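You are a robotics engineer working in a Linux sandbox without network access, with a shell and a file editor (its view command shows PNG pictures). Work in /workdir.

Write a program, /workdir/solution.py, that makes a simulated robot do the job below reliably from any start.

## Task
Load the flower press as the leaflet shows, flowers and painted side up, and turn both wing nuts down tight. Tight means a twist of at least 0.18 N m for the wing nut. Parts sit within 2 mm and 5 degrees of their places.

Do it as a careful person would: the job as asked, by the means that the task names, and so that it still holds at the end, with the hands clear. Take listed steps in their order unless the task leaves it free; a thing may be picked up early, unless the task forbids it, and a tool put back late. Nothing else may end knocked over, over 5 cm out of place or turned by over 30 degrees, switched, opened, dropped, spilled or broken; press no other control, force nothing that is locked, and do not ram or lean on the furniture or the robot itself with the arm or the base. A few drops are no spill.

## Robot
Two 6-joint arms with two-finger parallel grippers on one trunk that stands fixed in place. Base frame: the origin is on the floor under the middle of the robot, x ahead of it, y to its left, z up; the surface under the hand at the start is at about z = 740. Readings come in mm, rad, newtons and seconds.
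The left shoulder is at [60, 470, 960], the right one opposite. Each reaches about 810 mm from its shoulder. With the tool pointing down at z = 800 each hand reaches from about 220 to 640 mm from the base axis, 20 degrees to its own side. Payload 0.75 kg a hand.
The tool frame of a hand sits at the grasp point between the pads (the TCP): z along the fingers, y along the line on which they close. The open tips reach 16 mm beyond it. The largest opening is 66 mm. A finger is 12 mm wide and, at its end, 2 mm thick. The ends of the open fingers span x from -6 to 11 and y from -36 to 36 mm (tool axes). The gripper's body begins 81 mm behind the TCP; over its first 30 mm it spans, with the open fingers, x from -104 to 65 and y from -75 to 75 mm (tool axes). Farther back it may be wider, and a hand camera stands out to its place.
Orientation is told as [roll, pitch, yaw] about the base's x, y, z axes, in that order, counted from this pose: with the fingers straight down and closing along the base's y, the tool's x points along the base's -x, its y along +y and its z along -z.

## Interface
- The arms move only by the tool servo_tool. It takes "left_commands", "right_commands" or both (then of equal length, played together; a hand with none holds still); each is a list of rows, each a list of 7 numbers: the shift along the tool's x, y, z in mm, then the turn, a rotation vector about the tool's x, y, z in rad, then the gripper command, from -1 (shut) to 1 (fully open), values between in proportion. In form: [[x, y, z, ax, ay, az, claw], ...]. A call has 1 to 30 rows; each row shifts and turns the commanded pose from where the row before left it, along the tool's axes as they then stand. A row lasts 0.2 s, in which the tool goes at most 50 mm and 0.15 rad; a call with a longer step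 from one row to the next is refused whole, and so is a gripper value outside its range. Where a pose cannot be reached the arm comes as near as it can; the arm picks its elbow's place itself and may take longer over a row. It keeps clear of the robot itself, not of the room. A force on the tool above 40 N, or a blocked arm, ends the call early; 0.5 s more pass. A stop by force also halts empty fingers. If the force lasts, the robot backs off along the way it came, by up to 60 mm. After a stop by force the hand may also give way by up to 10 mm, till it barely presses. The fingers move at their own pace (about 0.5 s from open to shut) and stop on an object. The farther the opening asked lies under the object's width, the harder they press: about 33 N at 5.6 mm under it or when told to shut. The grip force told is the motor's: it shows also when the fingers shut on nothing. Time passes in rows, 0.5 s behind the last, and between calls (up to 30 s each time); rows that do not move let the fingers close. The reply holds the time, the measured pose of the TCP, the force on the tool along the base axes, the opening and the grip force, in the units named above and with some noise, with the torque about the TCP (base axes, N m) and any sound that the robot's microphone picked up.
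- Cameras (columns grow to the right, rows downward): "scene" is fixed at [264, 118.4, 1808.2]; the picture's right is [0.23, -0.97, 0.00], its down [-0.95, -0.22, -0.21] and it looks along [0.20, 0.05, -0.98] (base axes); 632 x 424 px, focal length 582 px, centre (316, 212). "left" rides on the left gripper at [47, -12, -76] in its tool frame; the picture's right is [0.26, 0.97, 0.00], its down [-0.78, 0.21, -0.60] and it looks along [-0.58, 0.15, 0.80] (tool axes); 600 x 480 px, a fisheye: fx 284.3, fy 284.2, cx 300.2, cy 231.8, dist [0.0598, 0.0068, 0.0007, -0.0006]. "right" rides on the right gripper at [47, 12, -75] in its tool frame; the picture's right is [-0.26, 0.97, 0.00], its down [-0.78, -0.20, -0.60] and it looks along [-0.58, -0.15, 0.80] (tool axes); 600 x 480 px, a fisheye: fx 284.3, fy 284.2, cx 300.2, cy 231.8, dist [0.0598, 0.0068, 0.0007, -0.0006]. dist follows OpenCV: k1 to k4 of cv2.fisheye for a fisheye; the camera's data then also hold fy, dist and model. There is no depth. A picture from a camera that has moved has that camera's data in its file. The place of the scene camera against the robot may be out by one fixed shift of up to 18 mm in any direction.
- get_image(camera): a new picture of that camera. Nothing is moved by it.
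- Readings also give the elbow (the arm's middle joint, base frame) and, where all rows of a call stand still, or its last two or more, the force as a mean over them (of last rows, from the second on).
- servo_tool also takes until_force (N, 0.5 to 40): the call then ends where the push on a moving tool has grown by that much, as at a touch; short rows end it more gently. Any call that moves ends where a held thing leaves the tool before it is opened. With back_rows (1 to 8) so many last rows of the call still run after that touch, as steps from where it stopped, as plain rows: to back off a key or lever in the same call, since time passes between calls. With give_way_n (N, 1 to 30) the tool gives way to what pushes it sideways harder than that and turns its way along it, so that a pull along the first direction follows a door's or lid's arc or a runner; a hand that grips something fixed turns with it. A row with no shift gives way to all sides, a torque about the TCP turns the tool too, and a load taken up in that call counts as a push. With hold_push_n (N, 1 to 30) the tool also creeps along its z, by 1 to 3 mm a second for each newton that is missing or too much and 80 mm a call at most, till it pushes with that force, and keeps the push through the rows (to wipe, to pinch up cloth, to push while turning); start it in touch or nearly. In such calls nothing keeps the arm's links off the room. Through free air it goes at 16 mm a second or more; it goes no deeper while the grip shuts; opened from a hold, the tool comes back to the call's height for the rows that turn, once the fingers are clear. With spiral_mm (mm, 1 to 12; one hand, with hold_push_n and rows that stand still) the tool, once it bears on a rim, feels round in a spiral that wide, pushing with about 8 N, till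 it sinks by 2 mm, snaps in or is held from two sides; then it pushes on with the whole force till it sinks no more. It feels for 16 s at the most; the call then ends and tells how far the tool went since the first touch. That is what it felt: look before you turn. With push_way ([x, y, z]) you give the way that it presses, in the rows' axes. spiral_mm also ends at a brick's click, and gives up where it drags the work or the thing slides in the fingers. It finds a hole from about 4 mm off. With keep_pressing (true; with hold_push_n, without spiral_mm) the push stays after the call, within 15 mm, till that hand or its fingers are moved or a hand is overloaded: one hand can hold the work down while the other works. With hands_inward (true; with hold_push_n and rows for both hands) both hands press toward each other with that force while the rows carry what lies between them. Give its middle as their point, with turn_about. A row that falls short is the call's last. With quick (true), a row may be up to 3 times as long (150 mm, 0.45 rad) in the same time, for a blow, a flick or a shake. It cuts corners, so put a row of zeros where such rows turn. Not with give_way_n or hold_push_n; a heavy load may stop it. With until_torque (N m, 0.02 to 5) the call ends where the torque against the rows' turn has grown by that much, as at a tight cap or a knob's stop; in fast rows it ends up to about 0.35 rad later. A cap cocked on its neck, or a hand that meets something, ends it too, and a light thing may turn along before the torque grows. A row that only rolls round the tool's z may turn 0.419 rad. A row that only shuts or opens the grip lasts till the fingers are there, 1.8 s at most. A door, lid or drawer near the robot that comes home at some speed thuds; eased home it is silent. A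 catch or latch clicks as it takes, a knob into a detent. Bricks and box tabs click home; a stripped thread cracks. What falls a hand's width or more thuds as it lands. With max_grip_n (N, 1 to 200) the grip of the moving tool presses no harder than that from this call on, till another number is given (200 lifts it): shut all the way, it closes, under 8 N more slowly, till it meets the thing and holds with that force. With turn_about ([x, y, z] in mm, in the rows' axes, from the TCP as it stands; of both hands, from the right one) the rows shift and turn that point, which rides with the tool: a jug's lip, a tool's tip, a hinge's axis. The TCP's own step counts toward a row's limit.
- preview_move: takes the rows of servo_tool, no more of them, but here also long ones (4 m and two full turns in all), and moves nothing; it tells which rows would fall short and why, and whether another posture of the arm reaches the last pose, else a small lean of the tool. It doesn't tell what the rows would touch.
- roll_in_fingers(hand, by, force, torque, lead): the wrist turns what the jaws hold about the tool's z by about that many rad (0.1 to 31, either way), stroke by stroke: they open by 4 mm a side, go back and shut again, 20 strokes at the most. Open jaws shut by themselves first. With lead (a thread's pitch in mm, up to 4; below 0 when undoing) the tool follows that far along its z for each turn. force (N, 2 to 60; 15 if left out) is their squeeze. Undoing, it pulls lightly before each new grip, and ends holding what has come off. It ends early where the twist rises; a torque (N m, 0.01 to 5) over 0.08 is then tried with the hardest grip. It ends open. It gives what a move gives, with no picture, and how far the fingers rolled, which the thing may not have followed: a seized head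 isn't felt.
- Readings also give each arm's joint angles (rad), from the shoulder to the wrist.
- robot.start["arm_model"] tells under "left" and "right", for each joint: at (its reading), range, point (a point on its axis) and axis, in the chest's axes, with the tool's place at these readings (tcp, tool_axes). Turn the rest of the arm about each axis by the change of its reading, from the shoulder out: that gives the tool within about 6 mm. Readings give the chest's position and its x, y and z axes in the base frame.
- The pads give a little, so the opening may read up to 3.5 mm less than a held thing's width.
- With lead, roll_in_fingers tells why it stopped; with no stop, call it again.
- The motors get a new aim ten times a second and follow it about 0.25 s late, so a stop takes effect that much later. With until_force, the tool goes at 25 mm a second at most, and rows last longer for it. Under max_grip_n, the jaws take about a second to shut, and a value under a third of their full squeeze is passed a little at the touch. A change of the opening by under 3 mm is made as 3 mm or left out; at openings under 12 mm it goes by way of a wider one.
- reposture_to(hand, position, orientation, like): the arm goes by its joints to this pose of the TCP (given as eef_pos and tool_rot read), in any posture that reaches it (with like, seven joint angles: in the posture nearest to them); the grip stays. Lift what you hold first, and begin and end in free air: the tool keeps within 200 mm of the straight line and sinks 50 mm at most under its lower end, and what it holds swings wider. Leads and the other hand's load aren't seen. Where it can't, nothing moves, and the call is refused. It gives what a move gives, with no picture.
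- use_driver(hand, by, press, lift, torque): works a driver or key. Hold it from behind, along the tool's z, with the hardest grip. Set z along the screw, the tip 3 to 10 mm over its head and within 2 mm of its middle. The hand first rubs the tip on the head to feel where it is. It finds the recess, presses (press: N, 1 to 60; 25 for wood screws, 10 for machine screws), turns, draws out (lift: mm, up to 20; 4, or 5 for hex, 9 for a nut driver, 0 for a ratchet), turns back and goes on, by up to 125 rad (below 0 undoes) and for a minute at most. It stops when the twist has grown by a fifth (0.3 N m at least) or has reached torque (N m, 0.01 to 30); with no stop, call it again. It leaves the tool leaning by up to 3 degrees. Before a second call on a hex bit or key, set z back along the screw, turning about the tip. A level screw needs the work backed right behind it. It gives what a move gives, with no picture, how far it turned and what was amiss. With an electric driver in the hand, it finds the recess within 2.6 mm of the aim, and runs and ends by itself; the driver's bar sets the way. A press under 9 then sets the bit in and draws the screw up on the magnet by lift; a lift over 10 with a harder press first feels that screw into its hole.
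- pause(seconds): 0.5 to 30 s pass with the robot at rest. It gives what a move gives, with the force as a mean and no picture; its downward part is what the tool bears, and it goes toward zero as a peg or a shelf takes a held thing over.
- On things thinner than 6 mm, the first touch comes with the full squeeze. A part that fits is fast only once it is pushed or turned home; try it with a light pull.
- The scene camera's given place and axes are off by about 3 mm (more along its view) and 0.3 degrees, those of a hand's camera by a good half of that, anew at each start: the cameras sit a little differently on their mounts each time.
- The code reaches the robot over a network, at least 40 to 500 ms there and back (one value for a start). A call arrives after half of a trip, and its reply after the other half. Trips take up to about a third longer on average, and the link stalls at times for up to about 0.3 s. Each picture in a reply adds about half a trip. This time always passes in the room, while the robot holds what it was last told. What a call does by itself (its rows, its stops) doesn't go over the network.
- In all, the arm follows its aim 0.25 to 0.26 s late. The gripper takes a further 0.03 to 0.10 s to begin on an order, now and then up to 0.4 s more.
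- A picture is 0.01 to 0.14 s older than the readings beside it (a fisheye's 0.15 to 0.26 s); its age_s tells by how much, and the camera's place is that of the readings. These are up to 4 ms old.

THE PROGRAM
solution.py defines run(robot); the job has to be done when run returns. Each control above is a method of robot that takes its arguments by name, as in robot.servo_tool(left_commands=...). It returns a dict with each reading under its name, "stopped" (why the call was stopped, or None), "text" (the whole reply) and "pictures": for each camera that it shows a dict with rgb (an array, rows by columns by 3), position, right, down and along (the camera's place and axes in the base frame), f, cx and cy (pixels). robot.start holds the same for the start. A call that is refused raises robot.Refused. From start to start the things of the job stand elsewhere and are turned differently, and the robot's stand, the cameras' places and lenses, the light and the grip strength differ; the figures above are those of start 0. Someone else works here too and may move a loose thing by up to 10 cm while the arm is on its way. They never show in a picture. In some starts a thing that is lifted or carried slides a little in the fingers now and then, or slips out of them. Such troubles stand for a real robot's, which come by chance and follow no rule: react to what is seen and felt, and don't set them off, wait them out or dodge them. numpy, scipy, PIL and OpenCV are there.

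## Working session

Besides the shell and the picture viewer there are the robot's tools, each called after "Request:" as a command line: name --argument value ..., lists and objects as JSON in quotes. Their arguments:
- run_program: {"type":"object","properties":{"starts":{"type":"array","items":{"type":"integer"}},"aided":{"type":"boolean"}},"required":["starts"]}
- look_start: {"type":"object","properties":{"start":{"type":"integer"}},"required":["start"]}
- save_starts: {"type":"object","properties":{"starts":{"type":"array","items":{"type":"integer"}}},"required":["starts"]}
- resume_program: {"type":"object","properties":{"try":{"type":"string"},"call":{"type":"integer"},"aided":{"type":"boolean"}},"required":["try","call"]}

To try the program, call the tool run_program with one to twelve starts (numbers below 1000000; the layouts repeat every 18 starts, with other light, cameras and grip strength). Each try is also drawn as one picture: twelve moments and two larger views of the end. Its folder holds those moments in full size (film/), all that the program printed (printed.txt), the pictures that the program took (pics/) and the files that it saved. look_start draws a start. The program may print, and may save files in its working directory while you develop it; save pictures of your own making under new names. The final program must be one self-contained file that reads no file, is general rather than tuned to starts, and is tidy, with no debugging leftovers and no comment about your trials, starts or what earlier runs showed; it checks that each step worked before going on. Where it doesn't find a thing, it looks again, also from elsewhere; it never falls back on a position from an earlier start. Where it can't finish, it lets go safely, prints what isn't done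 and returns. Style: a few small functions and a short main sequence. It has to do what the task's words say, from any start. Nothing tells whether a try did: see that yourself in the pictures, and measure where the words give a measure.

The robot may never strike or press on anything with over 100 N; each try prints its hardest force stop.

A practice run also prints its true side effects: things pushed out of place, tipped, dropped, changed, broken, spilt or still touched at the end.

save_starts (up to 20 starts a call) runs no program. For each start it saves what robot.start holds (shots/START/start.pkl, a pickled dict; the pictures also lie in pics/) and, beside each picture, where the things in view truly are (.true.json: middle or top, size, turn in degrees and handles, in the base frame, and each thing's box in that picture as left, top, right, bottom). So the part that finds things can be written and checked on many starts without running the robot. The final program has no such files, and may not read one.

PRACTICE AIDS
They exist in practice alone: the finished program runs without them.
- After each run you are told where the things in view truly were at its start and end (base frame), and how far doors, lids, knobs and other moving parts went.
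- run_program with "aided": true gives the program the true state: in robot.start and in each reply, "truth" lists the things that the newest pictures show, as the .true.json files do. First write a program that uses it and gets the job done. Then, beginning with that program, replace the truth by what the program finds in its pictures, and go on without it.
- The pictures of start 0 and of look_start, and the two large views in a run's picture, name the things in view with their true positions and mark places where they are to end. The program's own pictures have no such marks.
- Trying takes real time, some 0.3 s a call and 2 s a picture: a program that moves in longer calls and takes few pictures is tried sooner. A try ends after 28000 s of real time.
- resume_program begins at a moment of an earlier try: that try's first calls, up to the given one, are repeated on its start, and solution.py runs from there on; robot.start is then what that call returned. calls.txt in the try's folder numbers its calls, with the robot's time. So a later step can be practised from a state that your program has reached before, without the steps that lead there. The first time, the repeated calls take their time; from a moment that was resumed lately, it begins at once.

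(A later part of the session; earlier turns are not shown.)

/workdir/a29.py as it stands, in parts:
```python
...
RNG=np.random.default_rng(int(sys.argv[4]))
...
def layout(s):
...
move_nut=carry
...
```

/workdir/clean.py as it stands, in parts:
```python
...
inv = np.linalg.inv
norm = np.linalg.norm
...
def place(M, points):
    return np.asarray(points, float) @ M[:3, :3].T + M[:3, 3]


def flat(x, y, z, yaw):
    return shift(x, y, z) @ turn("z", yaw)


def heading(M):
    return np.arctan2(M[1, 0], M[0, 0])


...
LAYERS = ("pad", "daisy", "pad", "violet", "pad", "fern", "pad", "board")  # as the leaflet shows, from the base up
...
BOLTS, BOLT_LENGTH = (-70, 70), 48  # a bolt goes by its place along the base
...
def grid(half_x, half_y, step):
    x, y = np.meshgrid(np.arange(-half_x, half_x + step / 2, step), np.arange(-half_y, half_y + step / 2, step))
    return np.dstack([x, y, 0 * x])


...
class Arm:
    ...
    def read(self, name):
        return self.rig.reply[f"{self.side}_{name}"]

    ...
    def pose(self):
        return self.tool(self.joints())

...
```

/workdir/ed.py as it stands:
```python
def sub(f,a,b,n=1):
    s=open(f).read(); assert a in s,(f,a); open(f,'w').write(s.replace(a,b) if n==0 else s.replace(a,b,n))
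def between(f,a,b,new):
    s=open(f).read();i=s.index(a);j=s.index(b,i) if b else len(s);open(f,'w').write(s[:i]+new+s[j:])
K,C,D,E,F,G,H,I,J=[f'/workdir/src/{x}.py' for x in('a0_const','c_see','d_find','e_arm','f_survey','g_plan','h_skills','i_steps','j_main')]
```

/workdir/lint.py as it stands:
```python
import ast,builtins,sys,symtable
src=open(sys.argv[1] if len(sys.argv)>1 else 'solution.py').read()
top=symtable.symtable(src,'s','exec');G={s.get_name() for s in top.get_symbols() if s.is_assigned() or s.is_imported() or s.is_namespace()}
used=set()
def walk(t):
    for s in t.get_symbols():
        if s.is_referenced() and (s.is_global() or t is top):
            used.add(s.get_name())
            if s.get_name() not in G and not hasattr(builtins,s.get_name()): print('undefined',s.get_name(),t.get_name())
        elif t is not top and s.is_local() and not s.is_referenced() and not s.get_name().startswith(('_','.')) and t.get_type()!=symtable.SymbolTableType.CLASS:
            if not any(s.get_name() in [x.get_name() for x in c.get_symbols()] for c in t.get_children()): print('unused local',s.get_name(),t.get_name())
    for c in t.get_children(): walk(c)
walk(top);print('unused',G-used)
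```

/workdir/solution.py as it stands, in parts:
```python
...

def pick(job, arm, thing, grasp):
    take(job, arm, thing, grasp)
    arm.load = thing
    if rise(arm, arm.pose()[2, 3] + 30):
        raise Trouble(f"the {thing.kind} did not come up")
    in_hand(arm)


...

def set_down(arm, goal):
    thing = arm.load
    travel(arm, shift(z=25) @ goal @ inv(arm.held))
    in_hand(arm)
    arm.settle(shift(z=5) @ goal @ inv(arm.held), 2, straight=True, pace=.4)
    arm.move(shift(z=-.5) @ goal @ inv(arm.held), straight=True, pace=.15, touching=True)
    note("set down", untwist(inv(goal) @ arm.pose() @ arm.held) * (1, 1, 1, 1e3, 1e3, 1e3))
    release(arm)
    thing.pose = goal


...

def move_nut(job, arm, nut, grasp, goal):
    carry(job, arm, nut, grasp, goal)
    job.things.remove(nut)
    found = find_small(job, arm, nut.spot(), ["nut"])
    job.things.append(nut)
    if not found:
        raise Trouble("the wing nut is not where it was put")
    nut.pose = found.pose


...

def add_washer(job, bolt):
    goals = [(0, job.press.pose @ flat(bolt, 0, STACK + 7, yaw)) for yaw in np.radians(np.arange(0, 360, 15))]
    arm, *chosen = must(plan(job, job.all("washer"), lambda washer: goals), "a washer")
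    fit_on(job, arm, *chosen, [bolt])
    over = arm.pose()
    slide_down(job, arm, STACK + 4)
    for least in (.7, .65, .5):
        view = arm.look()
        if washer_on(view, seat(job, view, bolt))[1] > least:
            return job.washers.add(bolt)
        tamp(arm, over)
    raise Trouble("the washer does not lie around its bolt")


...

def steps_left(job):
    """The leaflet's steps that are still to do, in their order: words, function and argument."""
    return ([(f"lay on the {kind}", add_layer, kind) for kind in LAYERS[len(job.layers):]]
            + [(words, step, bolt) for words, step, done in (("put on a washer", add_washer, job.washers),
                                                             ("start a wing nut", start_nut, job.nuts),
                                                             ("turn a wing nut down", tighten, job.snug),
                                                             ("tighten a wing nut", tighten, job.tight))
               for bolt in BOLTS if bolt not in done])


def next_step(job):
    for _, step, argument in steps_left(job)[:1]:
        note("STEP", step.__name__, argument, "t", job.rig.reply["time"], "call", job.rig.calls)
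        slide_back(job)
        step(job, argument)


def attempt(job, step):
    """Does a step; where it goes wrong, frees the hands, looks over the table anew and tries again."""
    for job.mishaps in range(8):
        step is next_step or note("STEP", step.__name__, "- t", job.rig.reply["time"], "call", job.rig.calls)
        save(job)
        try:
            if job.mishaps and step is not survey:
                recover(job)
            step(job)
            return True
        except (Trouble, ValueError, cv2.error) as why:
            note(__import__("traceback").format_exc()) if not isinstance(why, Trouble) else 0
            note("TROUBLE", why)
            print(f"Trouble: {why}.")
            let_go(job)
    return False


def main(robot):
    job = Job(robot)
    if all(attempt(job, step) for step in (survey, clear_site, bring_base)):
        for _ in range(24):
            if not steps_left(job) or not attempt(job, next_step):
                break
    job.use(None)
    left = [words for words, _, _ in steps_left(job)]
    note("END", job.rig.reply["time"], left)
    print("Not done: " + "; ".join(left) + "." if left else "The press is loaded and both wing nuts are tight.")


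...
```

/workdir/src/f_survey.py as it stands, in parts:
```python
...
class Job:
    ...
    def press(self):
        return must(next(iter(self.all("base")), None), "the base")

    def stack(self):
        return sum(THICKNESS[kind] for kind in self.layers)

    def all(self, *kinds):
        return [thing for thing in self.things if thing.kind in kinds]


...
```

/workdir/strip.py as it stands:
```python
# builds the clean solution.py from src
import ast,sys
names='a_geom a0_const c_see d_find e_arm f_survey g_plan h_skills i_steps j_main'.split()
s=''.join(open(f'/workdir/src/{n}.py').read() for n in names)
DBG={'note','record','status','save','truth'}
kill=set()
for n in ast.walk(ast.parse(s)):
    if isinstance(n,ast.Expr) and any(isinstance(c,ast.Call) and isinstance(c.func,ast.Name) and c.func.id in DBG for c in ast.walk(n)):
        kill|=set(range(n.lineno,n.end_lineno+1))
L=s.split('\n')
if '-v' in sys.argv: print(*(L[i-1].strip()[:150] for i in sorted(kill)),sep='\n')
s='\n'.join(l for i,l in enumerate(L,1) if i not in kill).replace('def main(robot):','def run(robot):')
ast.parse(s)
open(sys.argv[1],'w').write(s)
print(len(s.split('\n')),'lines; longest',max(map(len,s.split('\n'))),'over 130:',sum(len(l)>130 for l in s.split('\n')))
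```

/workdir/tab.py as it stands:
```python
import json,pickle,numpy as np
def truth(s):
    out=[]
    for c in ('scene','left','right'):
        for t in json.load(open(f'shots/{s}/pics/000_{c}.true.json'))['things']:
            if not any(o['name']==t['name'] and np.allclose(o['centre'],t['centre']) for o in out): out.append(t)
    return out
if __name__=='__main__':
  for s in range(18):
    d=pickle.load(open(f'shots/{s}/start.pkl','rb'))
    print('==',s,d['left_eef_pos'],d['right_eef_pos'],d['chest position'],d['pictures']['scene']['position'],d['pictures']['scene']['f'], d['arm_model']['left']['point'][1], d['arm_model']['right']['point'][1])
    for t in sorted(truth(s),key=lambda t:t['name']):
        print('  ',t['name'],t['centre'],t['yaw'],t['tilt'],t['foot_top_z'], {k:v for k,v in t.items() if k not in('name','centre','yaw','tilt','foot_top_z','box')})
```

```bash
cd /workdir && cat > a163.py <<'E'
# offline: planner on perturbed layouts
import sys,copy
SEEDS=eval(sys.argv[1]);sys.argv=['',0,'','0.5','0']
exec(open('a29.py').read().split("if __name__")[0])
import tab
def pts(t): return place(flat(*t['centre'][:2],0,np.radians(t['yaw'])),grid(t['size'][0]/2,t['size'][1]/2,3.5).reshape(-1,3))
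def gapto(t,o):
    p=abs(place(inv(flat(*o['centre'][:2],0,np.radians(o['yaw']))),pts(t))[:,:2])-np.array(o['size'][:2])/2
    return norm(np.maximum(p,0),axis=1).min()
def truth(seed):
    R=np.random.default_rng(seed);T=copy.deepcopy(tab.truth(seed%18));d=np.r_[R.uniform(-20,20),R.uniform(-40,40),0]
    for t in T: t['centre']=t['centre']+d
    nuts=[t for t in T if t['name']=='wing nut'];T=[t for t in T if t['name']!='wing nut']
    for t in T:
        if t['name'] in('press base','washer rest'):
            w=[o for o in T if o['name']=='washer' and norm((o['centre']-t['centre'])[:2])<30]
            for _ in range(50):
                e=np.r_[R.uniform(-30,30,2),0];n={**t,'centre':t['centre']+e,'yaw':t['yaw'] if w else R.uniform(-180,180)}
                if 325<n['centre'][0]<650 and all(gapto(n,o)>20 for o in T if o is not t and not any(o is x for x in w)):
                    t.update(n)
                    for o in w: o['centre']=o['centre']+e
                    break
    for t in nuts:
        while True:
            t['centre']=np.r_[R.uniform(255,690),R.uniform(-100,370),747];t['yaw']=R.uniform(-180,180)
            if norm(t['centre'][:2]-(60,470))<745 and all(gapto(t,o)>22 for o in T): break
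        T.append(t)
    return T
def trial(s):
    global out
    RNG.bit_generator.state=np.random.default_rng(s).bit_generator.state
    job=layout(s);out=[]
    for a in job.arms: a.sightings=[]
    steps=[(clear_site,),(bring_base,),*[(add_layer,k) for k in LAYERS],*[(add_washer,b) for b in BOLTS],*[(start_nut,b) for b in BOLTS]]
    for st,*a in steps:
        try: st(job,*a)
        except Trouble as e:
            print(s,s%18,'FAIL',st.__name__,a,e,[(t.kind,*t.pose[:2,3].round().tolist(),round(np.degrees(heading(t.pose) if t.kind!='nut' else np.arctan2(t.pose[1,2],t.pose[0,2])))) for t in job.all('nut','base','washer')],flush=True);return job
        except Done:
            c=last;job.things.remove(c[1])
            if st is add_layer: job.layers.append(a[0]);job.press.stack=job.stack()
    print(s,'ok',flush=True)
if __name__=='__main__':
    for s in SEEDS: trial(s)
E
export OMP_NUM_THREADS=1 OPENBLAS_NUM_THREADS=1; (timeout 280 python a163.py "range(0,45)" > o1.txt 2>&1 &) ; timeout 280 python a163.py "range(45,90)" > o2.txt 2>&1; sleep 5; cat o1.txt o2.txt | grep -c ok; grep -hv ok o1.txt o2.txt
```

```text
82
10 10 FAIL start_nut [70] found no way to take a wing nut [('base', 277.0, 0.0, 90), ('nut', 673.0, 151.0, -64)]
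17 17 FAIL start_nut [70] found no way to take a wing nut [('base', 269.0, 15.0, 90), ('nut', 639.0, 63.0, 177)]
42 6 FAIL bring_base [] found no way to take the base [('base', 647.0, 105.0, -146), ('washer', 520.0, 158.0, 176), ('washer', 465.0, 36.0, -175), ('nut', 415.0, 225.0, 0), ('nut', 385.0, -135.0, 0)]
46 10 FAIL start_nut [70] found no way to take a wing nut [('base', 277.0, 0.0, 90), ('nut', 670.0, 77.0, -45)]
47 11 FAIL start_nut [70] found no way to take a wing nut [('base', 277.0, 0.0, 90), ('nut', 676.0, 109.0, -157)]
56 2 FAIL bring_base [] found no way to take the base [('base', 641.0, 71.0, 16), ('washer', 499.0, 104.0, 161), ('washer', 370.0, 92.0, -163), ('nut', 280.0, 180.0, 0), ('nut', 385.0, -135.0, 0)]
87 15 FAIL start_nut [70] found no way to take a wing nut [('base', 257.0, 45.0, 90), ('nut', 679.0, 61.0, -147)]
```

```bash
cd /workdir && sed -e "s/if norm(t\['centre'\]\[:2\]-(60,470))<745/if (645 if t is nuts[0] else 0)<min(norm(t['centre'][:2]-(60,y)) for y in(470,-470))<690/" -e "s/if 325<n\['centre'\]\[0\]<650/if 325<n['centre'][0] and min(norm(n['centre'][:2]-(60,y)) for y in(470,-470))<690/" a163.py > a164.py; export OMP_NUM_THREADS=1 OPENBLAS_NUM_THREADS=1; (timeout 200 python a164.py "range(100,130)" > o1.txt 2>&1 &) ; timeout 200 python a164.py "range(130,160)" > o2.txt 2>&1; sleep 5; cat o1.txt o2.txt | grep -c ok; grep -hv ok o1.txt o2.txt
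```

```text
58
136 10 FAIL start_nut [70] found no way to take a wing nut [('base', 265.0, 0.0, 90), ('nut', 577.0, 35.0, 2)]
141 15 FAIL start_nut [70] found no way to take a wing nut [('base', 257.0, 45.0, 90), ('nut', 663.0, 133.0, 107)]
```

```bash
cd /workdir && python - <<'E'
from ed import *
sub(J,'''def next_step(job):
    for _, step, argument in steps_left(job)[:1]:
''','''def tell(job, words):
    print(f"{job.rig.reply['time']:.0f} s: {words}")


def next_step(job):
    for words, step, argument in steps_left(job)[:1]:
        tell(job, words)
''')
sub(J,'print(f"Trouble: {why}.")','tell(job, f"trouble: {why}")')
sub(J,'''def steps_left(job):''','''# ---------------------------------------------------------------- the main sequence

def steps_left(job):''')
sub(J,"for _ in range(24):","for _ in range(24):  # a step may have to be done again")
sub(I,'''def add_washer(job, bolt):
''','''def add_washer(job, bolt):
    """Threads a washer on a bolt and sees that it lies flat on the board."""
''')
sub(H,'''def pick(job, arm, thing, grasp):
''','''def pick(job, arm, thing, grasp):
    """Takes a thing, lifts it and sees that it has come along."""
''')
sub(H,'''def set_down(arm, goal):
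''','''def set_down(arm, goal):
    """Puts the load down in a pose."""
''')
sub(H,'''def move_nut(job, arm, nut, grasp, goal):
''','''def move_nut(job, arm, nut, grasp, goal):
    """Moves a wing nut and measures how it has come to rest."""
''')
E
python strip.py solution.py; python lint.py solution.py | grep -v "unused local"; grep -nE "note\(|record\(|truth|status\(|save\(|pickle|open\(" solution.py; tail -62 solution.py; export OMP_NUM_THREADS=1; (timeout 200 python a29.py 0 "range(9)" 0.5 2 > o1.txt &); timeout 200 python a29.py 0 "range(9,18)" 0.5 2 > o2.txt; sleep 8; cat o1.txt o2.txt | grep -c drift; grep FAIL o1.txt o2.txt; python - <<'E'
import ast
t=ast.parse(open('/workdir/solution.py').read())
attrs={n.attr for n in ast.walk(t) if isinstance(n,ast.Attribute) and isinstance(n.ctx,ast.Load)}
print([f.name for c in t.body if isinstance(c,ast.ClassDef) for f in c.body if isinstance(f,ast.FunctionDef) and f.name not in attrs and f.name!='__init__'],
 {n.attr for n in ast.walk(t) if isinstance(n,ast.Attribute) and isinstance(n.ctx,ast.Store)}-attrs)
E
```

```text
1619 lines; longest 130 over 130: 0
unused {'plate_outline', 'run'}
    job.nuts.remove(bolt)
    stand_nuts(job)


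def let_go(job):
    """Puts back what a hand still holds, and lifts the hands clear."""
    for arm in job.busy:
        with suppress(Trouble):
            if arm.holds():
                set_down(arm, arm.load.pose)
        with suppress(Trouble):
            arm.grip(66 if arm.load else min(arm.read("width") + 12, 66))
            rise(arm)
        arm.load = None


# ---------------------------------------------------------------- the main sequence

def steps_left(job):
    """The leaflet's steps that are still to do, in their order: words, function and argument."""
    return ([(f"lay on the {kind}", add_layer, kind) for kind in LAYERS[len(job.layers):]]
            + [(words, step, bolt) for words, step, done in (("put on a washer", add_washer, job.washers),
                                                             ("start a wing nut", start_nut, job.nuts),
                                                             ("turn a wing nut down", tighten, job.snug),
                                                             ("tighten a wing nut", tighten, job.tight))
               for bolt in BOLTS if bolt not in done])


def tell(job, words):
    print(f"{job.rig.reply['time']:.0f} s: {words}")


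def next_step(job):
    for words, step, argument in steps_left(job)[:1]:
        tell(job, words)
        slide_back(job)
        step(job, argument)


def attempt(job, step):
    """Does a step; where it goes wrong, frees the hands, looks over the table anew and tries again."""
    for job.mishaps in range(8):
        try:
            if job.mishaps and step is not survey:
                recover(job)
            step(job)
            return True
        except (Trouble, ValueError, cv2.error) as why:
            tell(job, f"trouble: {why}")
            let_go(job)
    return False


def run(robot):
    job = Job(robot)
    if all(attempt(job, step) for step in (survey, clear_site, bring_base)):
        for _ in range(24):  # a step may have to be done again
            if not steps_left(job) or not attempt(job, next_step):
                break
    job.use(None)
    left = [words for words, _, _ in steps_left(job)]
    print("Not done: " + "; ".join(left) + "." if left else "The press is loaded and both wing nuts are tight.")
18
[] set()
```

```bash
cd /workdir && cp -r src src_038 && cp solution.py clean_038.py
```

```text
(no output)
```

Request:
run_program --starts '[300,301,302,303,304,305,306,307,308,309,310,311]'

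```text
start 300: the program ran to its end; ended at 2568 s after 1348 calls; force stops 0; side effects: none; picture: runs/038_start300/film.png
truly, at the start (base frame, mm): press base middle [620.0, 113.0, 771.0], turned -118.0 degrees; cardboard pad middle [543.0, 304.0, 756.0], turned 4.0 degrees; daisy blotter middle [580.0, -173.0, 755.0], turned -14.0 degrees; cardboard pad middle [563.0, -256.0, 756.0], turned -15.0 degrees; violet blotter middle [535.0, 559.0, 755.0], turned 4.0 degrees; cardboard pad middle [540.0, 389.0, 756.0], turned 3.0 degrees; fern blotter middle [598.0, -90.0, 755.0], turned -13.0 degrees; cardboard pad middle [538.0, 474.0, 756.0], turned 1.0 degrees; painted board middle [723.0, -349.0, 746.0], turned 175.0 degrees; washer middle [392.0, 67.0, 755.0], turned -86.0 degrees; washer middle [484.0, 97.0, 755.0], turned -68.0 degrees; wing nut middle [360.0, -21.0, 747.0], turned -144.0 degrees; wing nut middle [419.0, 293.0, 747.0], turned 120.0 degrees; washer rest middle [390.0, 88.0, 747.0], turned -86.0 degrees; washer rest middle [493.0, 77.0, 747.0], turned -68.0 degrees; drying rest middle [539.0, 431.0, 747.0], turned -88.0 degrees
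truly, at the end (base frame, mm): press base middle [283.0, 0.0, 771.0], turned -99.0 degrees; cardboard pad middle [283.0, 1.0, 777.0], turned -98.0 degrees; daisy blotter middle [283.0, 0.0, 759.0], turned 81.0 degrees; cardboard pad middle [282.0, 1.0, 770.0], turned 81.0 degrees; violet blotter middle [283.0, 1.0, 766.0], turned -99.0 degrees; cardboard pad middle [283.0, 1.0, 763.0], turned -99.0 degrees; fern blotter middle [283.0, 0.0, 773.0], turned 81.0 degrees; cardboard pad middle [283.0, 0.0, 756.0], turned -99.0 degrees; painted board middle [283.0, 0.0, 785.0], turned -98.0 degrees; washer middle [294.0, 69.0, 792.0], turned -179.0 degrees; washer middle [272.0, -69.0, 792.0], turned 162.0 degrees; wing nut middle [271.0, -69.0, 801.0], turned 109.0 degrees; wing nut middle [294.0, 70.0, 801.0], turned -72.0 degrees; drying rest middle [539.0, 431.0, 747.0], turned -88.0 degrees; drying rest middle [572.0, -214.0, 747.0], turned -102.0 degrees
447 s: lay on the pad
510 s: lay on the daisy
585 s: lay on the pad
648 s: lay on the violet
718 s: lay on the pad
792 s: lay on the fern
850 s: lay on the pad
921 s: lay on the board
1008 s: put on a washer
1069 s: put on a washer
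1111 s: start a wing nut
1203 s: start a wing nut
1269 s: turn a wing nut down
1762 s: turn a wing nut down
2274 s: tighten a wing nut
2440 s: tighten a wing nut
The press is loaded and both wing nuts are tight.

start 301: the program ran to its end; ended at 2602 s after 1217 calls; force stops 0; side effects: none; picture: runs/038_start301/film.png
truly, at the start (base frame, mm): press base middle [646.0, 124.0, 771.0], turned -100.0 degrees; cardboard pad middle [586.0, 295.0, 756.0], turned -6.0 degrees; daisy blotter middle [572.0, -146.0, 755.0], turned 9.0 degrees; cardboard pad middle [588.0, -230.0, 756.0], turned 8.0 degrees; violet blotter middle [620.0, 548.0, 755.0], turned -6.0 degrees; cardboard pad middle [598.0, 380.0, 756.0], turned -7.0 degrees; fern blotter middle [556.0, -63.0, 755.0], turned 10.0 degrees; cardboard pad middle [609.0, 464.0, 756.0], turned -9.0 degrees; painted board middle [624.0, -435.0, 746.0], turned -157.0 degrees; washer middle [534.0, 101.0, 755.0], turned -108.0 degrees; washer middle [395.0, 105.0, 755.0], turned -63.0 degrees; wing nut middle [414.0, 279.0, 747.0], turned 93.0 degrees; wing nut middle [312.0, 94.0, 747.0], turned 77.0 degrees; washer rest middle [405.0, 85.0, 747.0], turned -63.0 degrees; drying rest middle [580.0, -188.0, 747.0], turned -79.0 degrees; washer rest middle [540.0, 122.0, 747.0], turned -108.0 degrees
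truly, at the end (base frame, mm): press base middle [281.0, -7.0, 771.0], turned -99.0 degrees; cardboard pad middle [282.0, -6.0, 777.0], turned -99.0 degrees; daisy blotter middle [282.0, -6.0, 759.0], turned 81.0 degrees; cardboard pad middle [281.0, -7.0, 756.0], turned 81.0 degrees; violet blotter middle [282.0, -6.0, 766.0], turned -99.0 degrees; cardboard pad middle [282.0, -6.0, 770.0], turned -98.0 degrees; fern blotter middle [281.0, -8.0, 773.0], turned 81.0 degrees; cardboard pad middle [281.0, -6.0, 763.0], turned -99.0 degrees; painted board middle [281.0, -8.0, 785.0], turned -98.0 degrees; washer middle [271.0, -75.0, 792.0], turned 157.0 degrees; washer middle [292.0, 63.0, 792.0], turned 8.0 degrees; wing nut middle [292.0, 63.0, 801.0], turned 141.0 degrees; wing nut middle [271.0, -76.0, 801.0], turned -68.0 degrees; drying rest middle [603.0, 421.0, 747.0], turned -98.0 degrees; drying rest middle [580.0, -188.0, 747.0], turned -79.0 degrees; washer rest middle [405.0, 85.0, 747.0], turned -63.0 degrees
425 s: lay on the pad
488 s: lay on the daisy
546 s: lay on the pad
612 s: lay on the violet
680 s: lay on the pad
750 s: lay on the fern
816 s: lay on the pad
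886 s: trouble: the pad did not go onto the press
1082 s: lay on the pad
1159 s: lay on the board
1231 s: put on a washer
1285 s: put on a washer
1334 s: start a wing nut
1425 s: start a wing nut
1508 s: turn a wing nut down
2035 s: turn a wing nut down
2476 s: tighten a wing nut
The press is loaded and both wing nuts are tight.

start 302: the program ran to its end; ended at 2713 s after 1205 calls; force stops 0; side effects: none; picture: runs/038_start302/film.png
truly, at the start (base frame, mm): press base middle [546.0, 192.0, 771.0], turned -85.0 degrees; cardboard pad middle [445.0, 397.0, 756.0], turned -1.0 degrees; daisy blotter middle [479.0, -57.0, 755.0], turned -2.0 degrees; cardboard pad middle [478.0, -142.0, 756.0], turned -3.0 degrees; violet blotter middle [457.0, 652.0, 755.0], turned -1.0 degrees; cardboard pad middle [449.0, 482.0, 756.0], turned -2.0 degrees; fern blotter middle [479.0, 28.0, 755.0], turned -1.0 degrees; cardboard pad middle [453.0, 567.0, 756.0], turned -4.0 degrees; painted board middle [590.0, -320.0, 753.0], turned 134.0 degrees; washer middle [463.0, 251.0, 755.0], turned -102.0 degrees; washer middle [453.0, 149.0, 755.0], turned -106.0 degrees; wing nut middle [647.0, 128.0, 747.0], turned -64.0 degrees; wing nut middle [684.0, 247.0, 747.0], turned -164.0 degrees; drying rest middle [479.0, -99.0, 747.0], turned -90.0 degrees; washer rest middle [447.0, 128.0, 747.0], turned -106.0 degrees; washer rest middle [467.0, 272.0, 747.0], turned -102.0 degrees
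truly, at the end (base frame, mm): press base middle [275.0, 9.0, 771.0], turned -96.0 degrees; cardboard pad middle [275.0, 10.0, 777.0], turned -95.0 degrees; daisy blotter middle [274.0, 9.0, 759.0], turned 84.0 degrees; cardboard pad middle [275.0, 9.0, 763.0], turned 84.0 degrees; violet blotter middle [275.0, 10.0, 766.0], turned -95.0 degrees; cardboard pad middle [274.0, 10.0, 756.0], turned -95.0 degrees; fern blotter middle [275.0, 10.0, 773.0], turned -95.0 degrees; cardboard pad middle [275.0, 10.0, 770.0], turned -95.0 degrees; painted board middle [275.0, 8.0, 785.0], turned -95.0 degrees; washer middle [268.0, -61.0, 791.0], turned 170.0 degrees; washer middle [281.0, 79.0, 791.0], turned 171.0 degrees; wing nut middle [282.0, 79.0, 801.0], turned 2.0 degrees; wing nut middle [268.0, -61.0, 801.0], turned 171.0 degrees; drying rest middle [451.0, 524.0, 747.0], turned -93.0 degrees; washer rest middle [467.0, 272.0, 747.0], turned -102.0 degrees; washer rest middle [447.0, 128.0, 747.0], turned -106.0 degrees
352 s: lay on the pad
411 s: lay on the daisy
475 s: lay on the pad
540 s: lay on the violet
609 s: lay on the pad
677 s: lay on the fern
711 s: trouble: the arm was stopped on its way
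870 s: lay on the fern
941 s: lay on the pad
1014 s: lay on the board
1085 s: put on a washer
1148 s: put on a washer
1200 s: start a wing nut
1230 s: trouble: the fingers missed the nut
1365 s: start a wing nut
1460 s: trouble: the fingers missed the nut
1596 s: start a wing nut
1739 s: start a wing nut
1814 s: turn a wing nut down
2260 s: turn a wing nut down
The press is loaded and both wing nuts are tight.

start 303: the program ran to its end; ended at 2442 s after 1185 calls; force stops 0; side effects: none; picture: runs/038_start303/film.png
truly, at the start (base frame, mm): press base middle [524.0, 101.0, 771.0], turned 16.0 degrees; cardboard pad middle [494.0, 282.0, 756.0], turned -4.0 degrees; daisy blotter middle [434.0, -136.0, 755.0], turned -20.0 degrees; cardboard pad middle [407.0, -217.0, 756.0], turned -21.0 degrees; violet blotter middle [520.0, 536.0, 755.0], turned -4.0 degrees; cardboard pad middle [503.0, 367.0, 756.0], turned -5.0 degrees; fern blotter middle [461.0, -55.0, 755.0], turned -19.0 degrees; cardboard pad middle [511.0, 451.0, 756.0], turned -7.0 degrees; painted board middle [314.0, -111.0, 746.0], turned 67.0 degrees; washer middle [339.0, 146.0, 755.0], turned -86.0 degrees; washer middle [398.0, 80.0, 755.0], turned -88.0 degrees; wing nut middle [329.0, 367.0, 747.0], turned -119.0 degrees; wing nut middle [412.0, 189.0, 747.0], turned -45.0 degrees; washer rest middle [338.0, 168.0, 747.0], turned -86.0 degrees; drying rest middle [421.0, -176.0, 747.0], turned -108.0 degrees; washer rest middle [398.0, 58.0, 747.0], turned -88.0 degrees
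truly, at the end (base frame, mm): press base middle [260.0, 29.0, 771.0], turned 88.0 degrees; cardboard pad middle [260.0, 29.0, 777.0], turned -92.0 degrees; daisy blotter middle [260.0, 29.0, 759.0], turned 88.0 degrees; cardboard pad middle [260.0, 29.0, 763.0], turned 88.0 degrees; violet blotter middle [260.0, 29.0, 766.0], turned -92.0 degrees; cardboard pad middle [260.0, 29.0, 770.0], turned -92.0 degrees; cardboard pad middle [260.0, 28.0, 756.0], turned -91.0 degrees; painted board middle [260.0, 28.0, 785.0], turned 89.0 degrees; washer middle [262.0, 99.0, 792.0], turned 169.0 degrees; washer middle [257.0, -41.0, 792.0], turned 174.0 degrees; wing nut middle [262.0, 98.0, 801.0], turned -180.0 degrees; wing nut middle [258.0, -41.0, 801.0], turned 159.0 degrees; drying rest middle [507.0, 409.0, 747.0], turned -96.0 degrees; drying rest middle [421.0, -176.0, 747.0], turned -108.0 degrees; washer rest middle [338.0, 168.0, 747.0], turned -86.0 degrees
318 s: trouble: the nut did not come up
517 s: lay on the pad
588 s: lay on the daisy
656 s: lay on the pad
710 s: lay on the violet
780 s: lay on the pad
829 s: lay on the fern
901 s: lay on the pad
969 s: lay on the board
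1040 s: put on a washer
1098 s: put on a washer
1139 s: start a wing nut
1209 s: start a wing nut
1289 s: turn a wing nut down
1853 s: turn a wing nut down
2272 s: tighten a wing nut
The press is loaded and both wing nuts are tight.

start 304: the program ran to its end; ended at 2161 s after 977 calls; force stops 0; side effects: none; picture: runs/038_start304/film.png
truly, at the start (base frame, mm): press base middle [555.0, 2.0, 771.0], turned 72.0 degrees; cardboard pad middle [500.0, 218.0, 756.0], turned 24.0 degrees; daisy blotter middle [506.0, -257.0, 755.0], turned 2.0 degrees; cardboard pad middle [512.0, -342.0, 756.0], turned 1.0 degrees; violet blotter middle [406.0, 456.0, 755.0], turned 24.0 degrees; cardboard pad middle [468.0, 297.0, 756.0], turned 23.0 degrees; fern blotter middle [501.0, -172.0, 755.0], turned 3.0 degrees; cardboard pad middle [437.0, 376.0, 756.0], turned 21.0 degrees; painted board middle [432.0, -418.0, 756.0], turned 135.0 degrees; washer middle [361.0, 84.0, 755.0], turned -85.0 degrees; washer middle [418.0, -34.0, 755.0], turned -80.0 degrees; wing nut middle [334.0, -80.0, 747.0], turned 164.0 degrees; wing nut middle [276.0, -79.0, 747.0], turned 80.0 degrees; washer rest middle [359.0, 106.0, 747.0], turned -85.0 degrees; drying rest middle [509.0, -299.0, 747.0], turned -86.0 degrees; washer rest middle [422.0, -56.0, 747.0], turned -80.0 degrees
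truly, at the end (base frame, mm): press base middle [272.0, 6.0, 771.0], turned 86.0 degrees; cardboard pad middle [272.0, 6.0, 777.0], turned -94.0 degrees; daisy blotter middle [272.0, 6.0, 759.0], turned 86.0 degrees; cardboard pad middle [272.0, 5.0, 770.0], turned 86.0 degrees; violet blotter middle [272.0, 7.0, 766.0], turned -94.0 degrees; cardboard pad middle [272.0, 7.0, 756.0], turned -94.0 degrees; fern blotter middle [271.0, 5.0, 773.0], turned 86.0 degrees; cardboard pad middle [272.0, 7.0, 763.0], turned -94.0 degrees; painted board middle [272.0, 5.0, 785.0], turned -93.0 degrees; washer middle [276.0, 76.0, 792.0], turned -179.0 degrees; washer middle [268.0, -64.0, 792.0], turned -11.0 degrees; wing nut middle [276.0, 76.0, 801.0], turned 162.0 degrees; wing nut middle [267.0, -64.0, 801.0], turned -56.0 degrees; drying rest middle [453.0, 337.0, 747.0], turned -68.0 degrees; drying rest middle [510.0, -299.0, 747.0], turned -86.0 degrees; washer rest middle [359.0, 106.0, 747.0], turned -85.0 degrees
466 s: lay on the pad
533 s: lay on the daisy
604 s: lay on the pad
673 s: lay on the violet
744 s: lay on the pad
831 s: lay on the fern
895 s: lay on the pad
980 s: lay on the board
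1055 s: put on a washer
1114 s: put on a washer
1172 s: start a wing nut
1251 s: start a wing nut
1333 s: turn a wing nut down
1735 s: turn a wing nut down
The press is loaded and both wing nuts are tight.

start 305: the program ran to its end; ended at 2388 s after 1050 calls; force stops 0; side effects: none; picture: runs/038_start305/film.png
truly, at the start (base frame, mm): press base middle [528.0, 77.0, 771.0], turned -84.0 degrees; cardboard pad middle [503.0, 252.0, 756.0], turned 12.0 degrees; daisy blotter middle [398.0, -185.0, 755.0], turned 7.0 degrees; cardboard pad middle [411.0, -269.0, 756.0], turned 6.0 degrees; violet blotter middle [457.0, 502.0, 755.0], turned 12.0 degrees; cardboard pad middle [488.0, 335.0, 756.0], turned 11.0 degrees; fern blotter middle [385.0, -101.0, 755.0], turned 8.0 degrees; cardboard pad middle [472.0, 419.0, 756.0], turned 9.0 degrees; painted board middle [677.0, -396.0, 746.0], turned 139.0 degrees; washer middle [399.0, 80.0, 755.0], turned -98.0 degrees; washer middle [450.0, 24.0, 755.0], turned -93.0 degrees; wing nut middle [617.0, 120.0, 747.0], turned 77.0 degrees; wing nut middle [323.0, -15.0, 747.0], turned -50.0 degrees; washer rest middle [402.0, 102.0, 747.0], turned -98.0 degrees; drying rest middle [404.0, -227.0, 747.0], turned -81.0 degrees; washer rest middle [449.0, 2.0, 747.0], turned -93.0 degrees
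truly, at the end (base frame, mm): press base middle [271.0, 41.0, 771.0], turned -89.0 degrees; cardboard pad middle [271.0, 42.0, 777.0], turned -90.0 degrees; cardboard pad middle [270.0, 41.0, 756.0], turned 91.0 degrees; fern blotter middle [270.0, 41.0, 773.0], turned 91.0 degrees; cardboard pad middle [270.0, 42.0, 763.0], turned -89.0 degrees; painted board middle [271.0, 41.0, 785.0], turned -89.0 degrees; washer middle [272.0, -29.0, 792.0], turned -177.0 degrees; washer middle [270.0, 111.0, 792.0], turned -167.0 degrees; wing nut middle [270.0, 111.0, 801.0], turned -10.0 degrees; wing nut middle [272.0, -29.0, 801.0], turned 38.0 degrees; drying rest middle [481.0, 377.0, 747.0], turned -80.0 degrees; drying rest middle [404.0, -227.0, 747.0], turned -81.0 degrees; washer rest middle [402.0, 102.0, 747.0], turned -98.0 degrees
376 s: lay on the pad
447 s: lay on the daisy
509 s: lay on the pad
582 s: lay on the violet
644 s: lay on the pad
707 s: lay on the fern
774 s: lay on the pad
836 s: lay on the board
919 s: put on a washer
984 s: put on a washer
1031 s: start a wing nut
1236 s: start a wing nut
1246 s: trouble: the nut is not where it was
1435 s: start a wing nut
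1505 s: turn a wing nut down
1934 s: turn a wing nut down
The press is loaded and both wing nuts are tight.

start 306: the program ran to its end; ended at 2110 s after 1108 calls; force stops 0; side effects: none; picture: runs/038_start306/film.png
truly, at the start (base frame, mm): press base middle [584.0, 164.0, 771.0], turned 34.0 degrees; cardboard pad middle [456.0, 318.0, 756.0], turned 6.0 degrees; daisy blotter middle [526.0, -84.0, 755.0], turned -1.0 degrees; cardboard pad middle [527.0, -169.0, 756.0], turned -2.0 degrees; violet blotter middle [437.0, 572.0, 755.0], turned 6.0 degrees; cardboard pad middle [450.0, 403.0, 756.0], turned 5.0 degrees; fern blotter middle [526.0, 1.0, 755.0], turned 0.0 degrees; cardboard pad middle [444.0, 487.0, 756.0], turned 3.0 degrees; painted board middle [408.0, -216.0, 754.0], turned 172.0 degrees; washer middle [438.0, 198.0, 755.0], turned -88.0 degrees; washer middle [343.0, 98.0, 755.0], turned -95.0 degrees; wing nut middle [428.0, 77.0, 747.0], turned 176.0 degrees; wing nut middle [306.0, -7.0, 747.0], turned 52.0 degrees; washer rest middle [437.0, 220.0, 747.0], turned -88.0 degrees; washer rest middle [341.0, 76.0, 747.0], turned -95.0 degrees; drying rest middle [527.0, -126.0, 747.0], turned -89.0 degrees
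truly, at the end (base frame, mm): press base middle [257.0, 3.0, 771.0], turned 86.0 degrees; cardboard pad middle [258.0, 4.0, 777.0], turned -93.0 degrees; daisy blotter middle [257.0, 3.0, 759.0], turned 86.0 degrees; cardboard pad middle [257.0, 3.0, 770.0], turned 87.0 degrees; violet blotter middle [257.0, 4.0, 766.0], turned -94.0 degrees; cardboard pad middle [257.0, 4.0, 763.0], turned -94.0 degrees; fern blotter middle [258.0, 2.0, 773.0], turned 86.0 degrees; cardboard pad middle [257.0, 4.0, 756.0], turned -94.0 degrees; painted board middle [257.0, 2.0, 785.0], turned -93.0 degrees; washer middle [253.0, -67.0, 792.0], turned -171.0 degrees; washer middle [261.0, 73.0, 792.0], turned 167.0 degrees; wing nut middle [253.0, -67.0, 801.0], turned -55.0 degrees; wing nut middle [262.0, 73.0, 801.0], turned 32.0 degrees; drying rest middle [447.0, 445.0, 747.0], turned -86.0 degrees; washer rest middle [437.0, 220.0, 747.0], turned -88.0 degrees
411 s: lay on the pad
471 s: lay on the daisy
538 s: lay on the pad
606 s: lay on the violet
654 s: lay on the pad
728 s: lay on the fern
788 s: lay on the pad
847 s: lay on the board
907 s: put on a washer
961 s: put on a washer
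1006 s: start a wing nut
1069 s: start a wing nut
1133 s: turn a wing nut down
1488 s: turn a wing nut down
1881 s: tighten a wing nut
The press is loaded and both wing nuts are tight.

start 307: the program ran to its end; ended at 2292 s after 1001 calls; force stops 0; side effects: none; picture: runs/038_start307/film.png
truly, at the start (base frame, mm): press base middle [523.0, 31.0, 771.0], turned -143.0 degrees; cardboard pad middle [551.0, 264.0, 756.0], turned 20.0 degrees; daisy blotter middle [523.0, -222.0, 755.0], turned -8.0 degrees; cardboard pad middle [514.0, -307.0, 756.0], turned -9.0 degrees; violet blotter middle [473.0, 507.0, 755.0], turned 20.0 degrees; cardboard pad middle [525.0, 345.0, 756.0], turned 19.0 degrees; fern blotter middle [531.0, -137.0, 755.0], turned -7.0 degrees; cardboard pad middle [499.0, 426.0, 756.0], turned 17.0 degrees; painted board middle [513.0, -486.0, 754.0], turned -103.0 degrees; washer middle [390.0, 104.0, 755.0], turned -93.0 degrees; washer middle [387.0, 9.0, 755.0], turned -91.0 degrees; wing nut middle [293.0, 60.0, 747.0], turned -63.0 degrees; wing nut middle [343.0, -92.0, 747.0], turned -23.0 degrees; washer rest middle [392.0, 126.0, 747.0], turned -93.0 degrees; washer rest middle [386.0, -13.0, 747.0], turned -91.0 degrees; drying rest middle [519.0, -264.0, 747.0], turned -96.0 degrees
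truly, at the end (base frame, mm): press base middle [280.0, -3.0, 771.0], turned -96.0 degrees; cardboard pad middle [281.0, -2.0, 777.0], turned -96.0 degrees; daisy blotter middle [280.0, -4.0, 759.0], turned 84.0 degrees; cardboard pad middle [281.0, -4.0, 756.0], turned 84.0 degrees; violet blotter middle [281.0, -4.0, 766.0], turned -95.0 degrees; cardboard pad middle [280.0, -4.0, 763.0], turned -96.0 degrees; fern blotter middle [280.0, -3.0, 773.0], turned 85.0 degrees; cardboard pad middle [280.0, -2.0, 770.0], turned -95.0 degrees; painted board middle [280.0, -3.0, 785.0], turned 85.0 degrees; washer middle [287.0, 67.0, 792.0], turned 170.0 degrees; washer middle [274.0, -72.0, 792.0], turned -11.0 degrees; wing nut middle [287.0, 67.0, 801.0], turned 2.0 degrees; wing nut middle [274.0, -72.0, 801.0], turned 172.0 degrees; drying rest middle [512.0, 385.0, 747.0], turned -72.0 degrees; drying rest middle [519.0, -264.0, 747.0], turned -96.0 degrees; washer rest middle [392.0, 126.0, 747.0], turned -93.0 degrees
252 s: trouble: the hand was stopped on its way to the nut
635 s: lay on the pad
719 s: lay on the daisy
781 s: lay on the pad
854 s: lay on the violet
913 s: lay on the pad
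974 s: lay on the fern
1046 s: lay on the pad
1112 s: lay on the board
1200 s: put on a washer
1256 s: put on a washer
1322 s: start a wing nut
1402 s: start a wing nut
1473 s: turn a wing nut down
1872 s: turn a wing nut down
The press is loaded and both wing nuts are tight.

start 308: the program ran to its end; ended at 2577 s after 1313 calls; force stops 0; side effects: none; picture: runs/038_start308/film.png
truly, at the start (base frame, mm): press base middle [603.0, 96.0, 771.0], turned -102.0 degrees; cardboard pad middle [559.0, 289.0, 756.0], turned -10.0 degrees; daisy blotter middle [587.0, -151.0, 755.0], turned 7.0 degrees; cardboard pad middle [601.0, -235.0, 756.0], turned 6.0 degrees; violet blotter middle [610.0, 539.0, 755.0], turned -10.0 degrees; cardboard pad middle [576.0, 372.0, 756.0], turned -11.0 degrees; fern blotter middle [574.0, -67.0, 755.0], turned 8.0 degrees; cardboard pad middle [593.0, 456.0, 756.0], turned -13.0 degrees; painted board middle [436.0, -380.0, 746.0], turned -94.0 degrees; washer middle [498.0, 137.0, 755.0], turned -109.0 degrees; washer middle [377.0, 124.0, 755.0], turned -73.0 degrees; wing nut middle [514.0, 12.0, 747.0], turned 146.0 degrees; wing nut middle [266.0, 186.0, 747.0], turned 174.0 degrees; washer rest middle [384.0, 103.0, 747.0], turned -73.0 degrees; washer rest middle [505.0, 158.0, 747.0], turned -109.0 degrees; drying rest middle [594.0, -192.0, 747.0], turned -81.0 degrees
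truly, at the end (base frame, mm): press base middle [282.0, 1.0, 771.0], turned -93.0 degrees; cardboard pad middle [282.0, 1.0, 777.0], turned -93.0 degrees; daisy blotter middle [282.0, 0.0, 759.0], turned 87.0 degrees; cardboard pad middle [282.0, 0.0, 763.0], turned 87.0 degrees; violet blotter middle [281.0, 2.0, 766.0], turned -93.0 degrees; cardboard pad middle [282.0, 2.0, 770.0], turned -93.0 degrees; fern blotter middle [282.0, 0.0, 773.0], turned 87.0 degrees; cardboard pad middle [282.0, 1.0, 756.0], turned -93.0 degrees; painted board middle [283.0, 0.0, 785.0], turned -93.0 degrees; washer middle [279.0, -68.0, 792.0], turned 173.0 degrees; washer middle [286.0, 71.0, 792.0], turned -5.0 degrees; wing nut middle [285.0, 71.0, 801.0], turned -68.0 degrees; wing nut middle [278.0, -69.0, 801.0], turned -65.0 degrees; drying rest middle [585.0, 416.0, 747.0], turned -102.0 degrees; washer rest middle [506.0, 157.0, 747.0], turned -109.0 degrees; washer rest middle [384.0, 103.0, 747.0], turned -73.0 degrees
489 s: lay on the pad
561 s: lay on the daisy
627 s: lay on the pad
679 s: lay on the violet
741 s: lay on the pad
801 s: lay on the fern
866 s: lay on the pad
938 s: lay on the board
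1004 s: put on a washer
1056 s: put on a washer
1102 s: start a wing nut
1169 s: start a wing nut
1241 s: turn a wing nut down
1732 s: turn a wing nut down
2284 s: tighten a wing nut
2432 s: tighten a wing nut
The press is loaded and both wing nuts are tight.

start 309: the program ran to its end; ended at 3118 s after 1428 calls; force stops 0; side effects: none; picture: runs/038_start309/film.png
truly, at the start (base frame, mm): press base middle [552.0, 28.0, 771.0], turned 5.0 degrees; cardboard pad middle [580.0, 191.0, 756.0], turned 21.0 degrees; daisy blotter middle [567.0, -189.0, 755.0], turned -8.0 degrees; cardboard pad middle [558.0, -273.0, 756.0], turned -7.0 degrees; violet blotter middle [498.0, 432.0, 755.0], turned 21.0 degrees; cardboard pad middle [552.0, 271.0, 756.0], turned 20.0 degrees; fern blotter middle [576.0, -105.0, 755.0], turned -7.0 degrees; cardboard pad middle [525.0, 352.0, 756.0], turned 18.0 degrees; painted board middle [603.0, -342.0, 760.0], turned -176.0 degrees; washer middle [340.0, -30.0, 755.0], turned -73.0 degrees; washer middle [400.0, -24.0, 755.0], turned -90.0 degrees; wing nut middle [393.0, 263.0, 747.0], turned -164.0 degrees; wing nut middle [321.0, 210.0, 747.0], turned 139.0 degrees; washer rest middle [333.0, -9.0, 747.0], turned -73.0 degrees; washer rest middle [400.0, -46.0, 747.0], turned -90.0 degrees; drying rest middle [539.0, 311.0, 747.0], turned -71.0 degrees
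truly, at the end (base frame, mm): press base middle [250.0, 0.0, 771.0], turned -96.0 degrees; cardboard pad middle [250.0, 1.0, 777.0], turned -96.0 degrees; daisy blotter middle [250.0, -1.0, 759.0], turned 84.0 degrees; cardboard pad middle [250.0, -1.0, 763.0], turned 84.0 degrees; violet blotter middle [250.0, 1.0, 766.0], turned -96.0 degrees; cardboard pad middle [250.0, 1.0, 756.0], turned -96.0 degrees; cardboard pad middle [250.0, 1.0, 770.0], turned -95.0 degrees; painted board middle [250.0, 0.0, 785.0], turned -95.0 degrees; washer middle [258.0, 70.0, 792.0], turned -12.0 degrees; washer middle [243.0, -70.0, 792.0], turned -8.0 degrees; wing nut middle [243.0, -70.0, 801.0], turned -21.0 degrees; wing nut middle [258.0, 70.0, 801.0], turned 175.0 degrees; drying rest middle [539.0, 311.0, 747.0], turned -71.0 degrees; drying rest middle [563.0, -231.0, 747.0], turned -96.0 degrees
459 s: lay on the pad
544 s: lay on the daisy
609 s: lay on the pad
662 s: lay on the violet
742 s: lay on the pad
814 s: lay on the fern
886 s: lay on the pad
959 s: lay on the board
1036 s: put on a washer
1084 s: put on a washer
1132 s: start a wing nut
1140 s: trouble: the nut is not where it was
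1387 s: start a wing nut
1478 s: start a wing nut
1617 s: turn a wing nut down
2446 s: turn a wing nut down
2921 s: tighten a wing nut
The press is loaded and both wing nuts are tight.

start 310: the program ran to its end; ended at 2361 s after 1109 calls; force stops 0; side effects: none; picture: runs/038_start310/film.png
truly, at the start (base frame, mm): press base middle [606.0, 59.0, 771.0], turned 40.0 degrees; cardboard pad middle [572.0, 236.0, 756.0], turned 11.0 degrees; daisy blotter middle [587.0, -201.0, 755.0], turned 5.0 degrees; cardboard pad middle [597.0, -285.0, 756.0], turned 4.0 degrees; violet blotter middle [531.0, 488.0, 755.0], turned 11.0 degrees; cardboard pad middle [559.0, 320.0, 756.0], turned 10.0 degrees; fern blotter middle [577.0, -117.0, 755.0], turned 6.0 degrees; cardboard pad middle [545.0, 404.0, 756.0], turned 8.0 degrees; painted board middle [504.0, -487.0, 746.0], turned 26.0 degrees; washer middle [376.0, 61.0, 755.0], turned -107.0 degrees; wing nut middle [474.0, 103.0, 747.0], turned 91.0 degrees; wing nut middle [361.0, 196.0, 747.0], turned -134.0 degrees; washer rest middle [382.0, 82.0, 747.0], turned -107.0 degrees; washer rest middle [477.0, 23.0, 747.0], turned -105.0 degrees; drying rest middle [592.0, -243.0, 747.0], turned -83.0 degrees; drying rest middle [552.0, 361.0, 747.0], turned -81.0 degrees
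truly, at the end (base frame, mm): press base middle [285.0, 1.0, 771.0], turned 88.0 degrees; cardboard pad middle [285.0, 2.0, 777.0], turned -92.0 degrees; daisy blotter middle [286.0, 1.0, 759.0], turned 88.0 degrees; cardboard pad middle [286.0, 1.0, 756.0], turned 88.0 degrees; violet blotter middle [286.0, 2.0, 766.0], turned -92.0 degrees; cardboard pad middle [286.0, 2.0, 763.0], turned -92.0 degrees; fern blotter middle [285.0, 0.0, 773.0], turned 88.0 degrees; cardboard pad middle [286.0, 2.0, 770.0], turned -92.0 degrees; painted board middle [285.0, 1.0, 785.0], turned 89.0 degrees; washer middle [288.0, 72.0, 792.0], turned -169.0 degrees; washer middle [284.0, -68.0, 792.0], turned -168.0 degrees; wing nut middle [288.0, 71.0, 801.0], turned -61.0 degrees; wing nut middle [283.0, -68.0, 801.0], turned 158.0 degrees; drying rest middle [552.0, 361.0, 747.0], turned -81.0 degrees; drying rest middle [592.0, -243.0, 747.0], turned -83.0 degrees
484 s: lay on the pad
563 s: lay on the daisy
620 s: lay on the pad
684 s: lay on the violet
746 s: lay on the pad
804 s: lay on the fern
864 s: lay on the pad
942 s: lay on the board
1019 s: put on a washer
1073 s: put on a washer
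1117 s: start a wing nut
1196 s: start a wing nut
1274 s: turn a wing nut down
1700 s: turn a wing nut down
2200 s: tighten a wing nut
The press is loaded and both wing nuts are tight.

start 311: the program ran to its end; ended at 7822 s after 3241 calls; force stops 0; side effects: none; picture: runs/038_start311/film.png
truly, at the start (base frame, mm): press base middle [493.0, 27.0, 771.0], turned 103.0 degrees; cardboard pad middle [532.0, 181.0, 756.0], turned -8.0 degrees; daisy blotter middle [498.0, -259.0, 755.0], turned -3.0 degrees; cardboard pad middle [497.0, -344.0, 756.0], turned -4.0 degrees; violet blotter middle [577.0, 432.0, 755.0], turned -8.0 degrees; cardboard pad middle [547.0, 265.0, 756.0], turned -9.0 degrees; fern blotter middle [499.0, -174.0, 755.0], turned -2.0 degrees; cardboard pad middle [562.0, 349.0, 756.0], turned -11.0 degrees; painted board middle [426.0, -465.0, 758.0], turned 51.0 degrees; washer middle [371.0, 49.0, 755.0], turned -115.0 degrees; washer middle [389.0, -65.0, 755.0], turned -75.0 degrees; wing nut middle [294.0, 264.0, 747.0], turned 12.0 degrees; wing nut middle [537.0, -99.0, 747.0], turned 92.0 degrees; washer rest middle [381.0, 69.0, 747.0], turned -115.0 degrees; washer rest middle [395.0, -86.0, 747.0], turned -75.0 degrees; drying rest middle [497.0, -301.0, 747.0], turned -91.0 degrees
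truly, at the end (base frame, mm): press base middle [290.0, -12.0, 771.0], turned 96.0 degrees; cardboard pad middle [291.0, -11.0, 776.0], turned -84.0 degrees; daisy blotter middle [291.0, -12.0, 759.0], turned 96.0 degrees; cardboard pad middle [290.0, -13.0, 763.0], turned 96.0 degrees; violet blotter middle [290.0, -12.0, 766.0], turned -84.0 degrees; cardboard pad middle [291.0, -11.0, 770.0], turned -84.0 degrees; fern blotter middle [291.0, -13.0, 773.0], turned 96.0 degrees; cardboard pad middle [291.0, -12.0, 756.0], turned -84.0 degrees; painted board middle [291.0, -13.0, 784.0], turned 96.0 degrees; washer middle [281.0, 197.0, 748.0], turned -89.0 degrees; washer middle [298.0, -82.0, 791.0], turned 1.0 degrees; wing nut middle [286.0, -181.0, 749.0], turned 0.0 degrees; wing nut middle [302.0, 180.0, 749.0], turned 163.0 degrees; drying rest middle [497.0, -301.0, 747.0], turned -91.0 degrees; drying rest middle [555.0, 306.0, 747.0], turned -100.0 degrees
515 s: lay on the pad
605 s: lay on the daisy
670 s: lay on the pad
738 s: lay on the violet
812 s: lay on the pad
868 s: lay on the fern
942 s: lay on the pad
1007 s: lay on the board
1037 s: trouble: the board is not where it was
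1233 s: lay on the board
1305 s: put on a washer
1353 s: put on a washer
1406 s: trouble: the washer is not in the fingers
2353 s: put on a washer
2384 s: trouble: found no way to take a washer
3212 s: put on a washer
3249 s: trouble: found no way to take a washer
4140 s: put on a washer
4182 s: trouble: found no way to take a washer
5025 s: put on a washer
5055 s: trouble: found no way to take a washer
5817 s: put on a washer
5852 s: trouble: found no way to take a washer
6812 s: put on a washer
6850 s: trouble: found no way to take a washer
7785 s: put on a washer
7814 s: trouble: found no way to take a washer
Not done: put on a washer; start a wing nut; start a wing nut; turn a wing nut down; turn a wing nut down; tighten a wing nut; tighten a wing nut.
```

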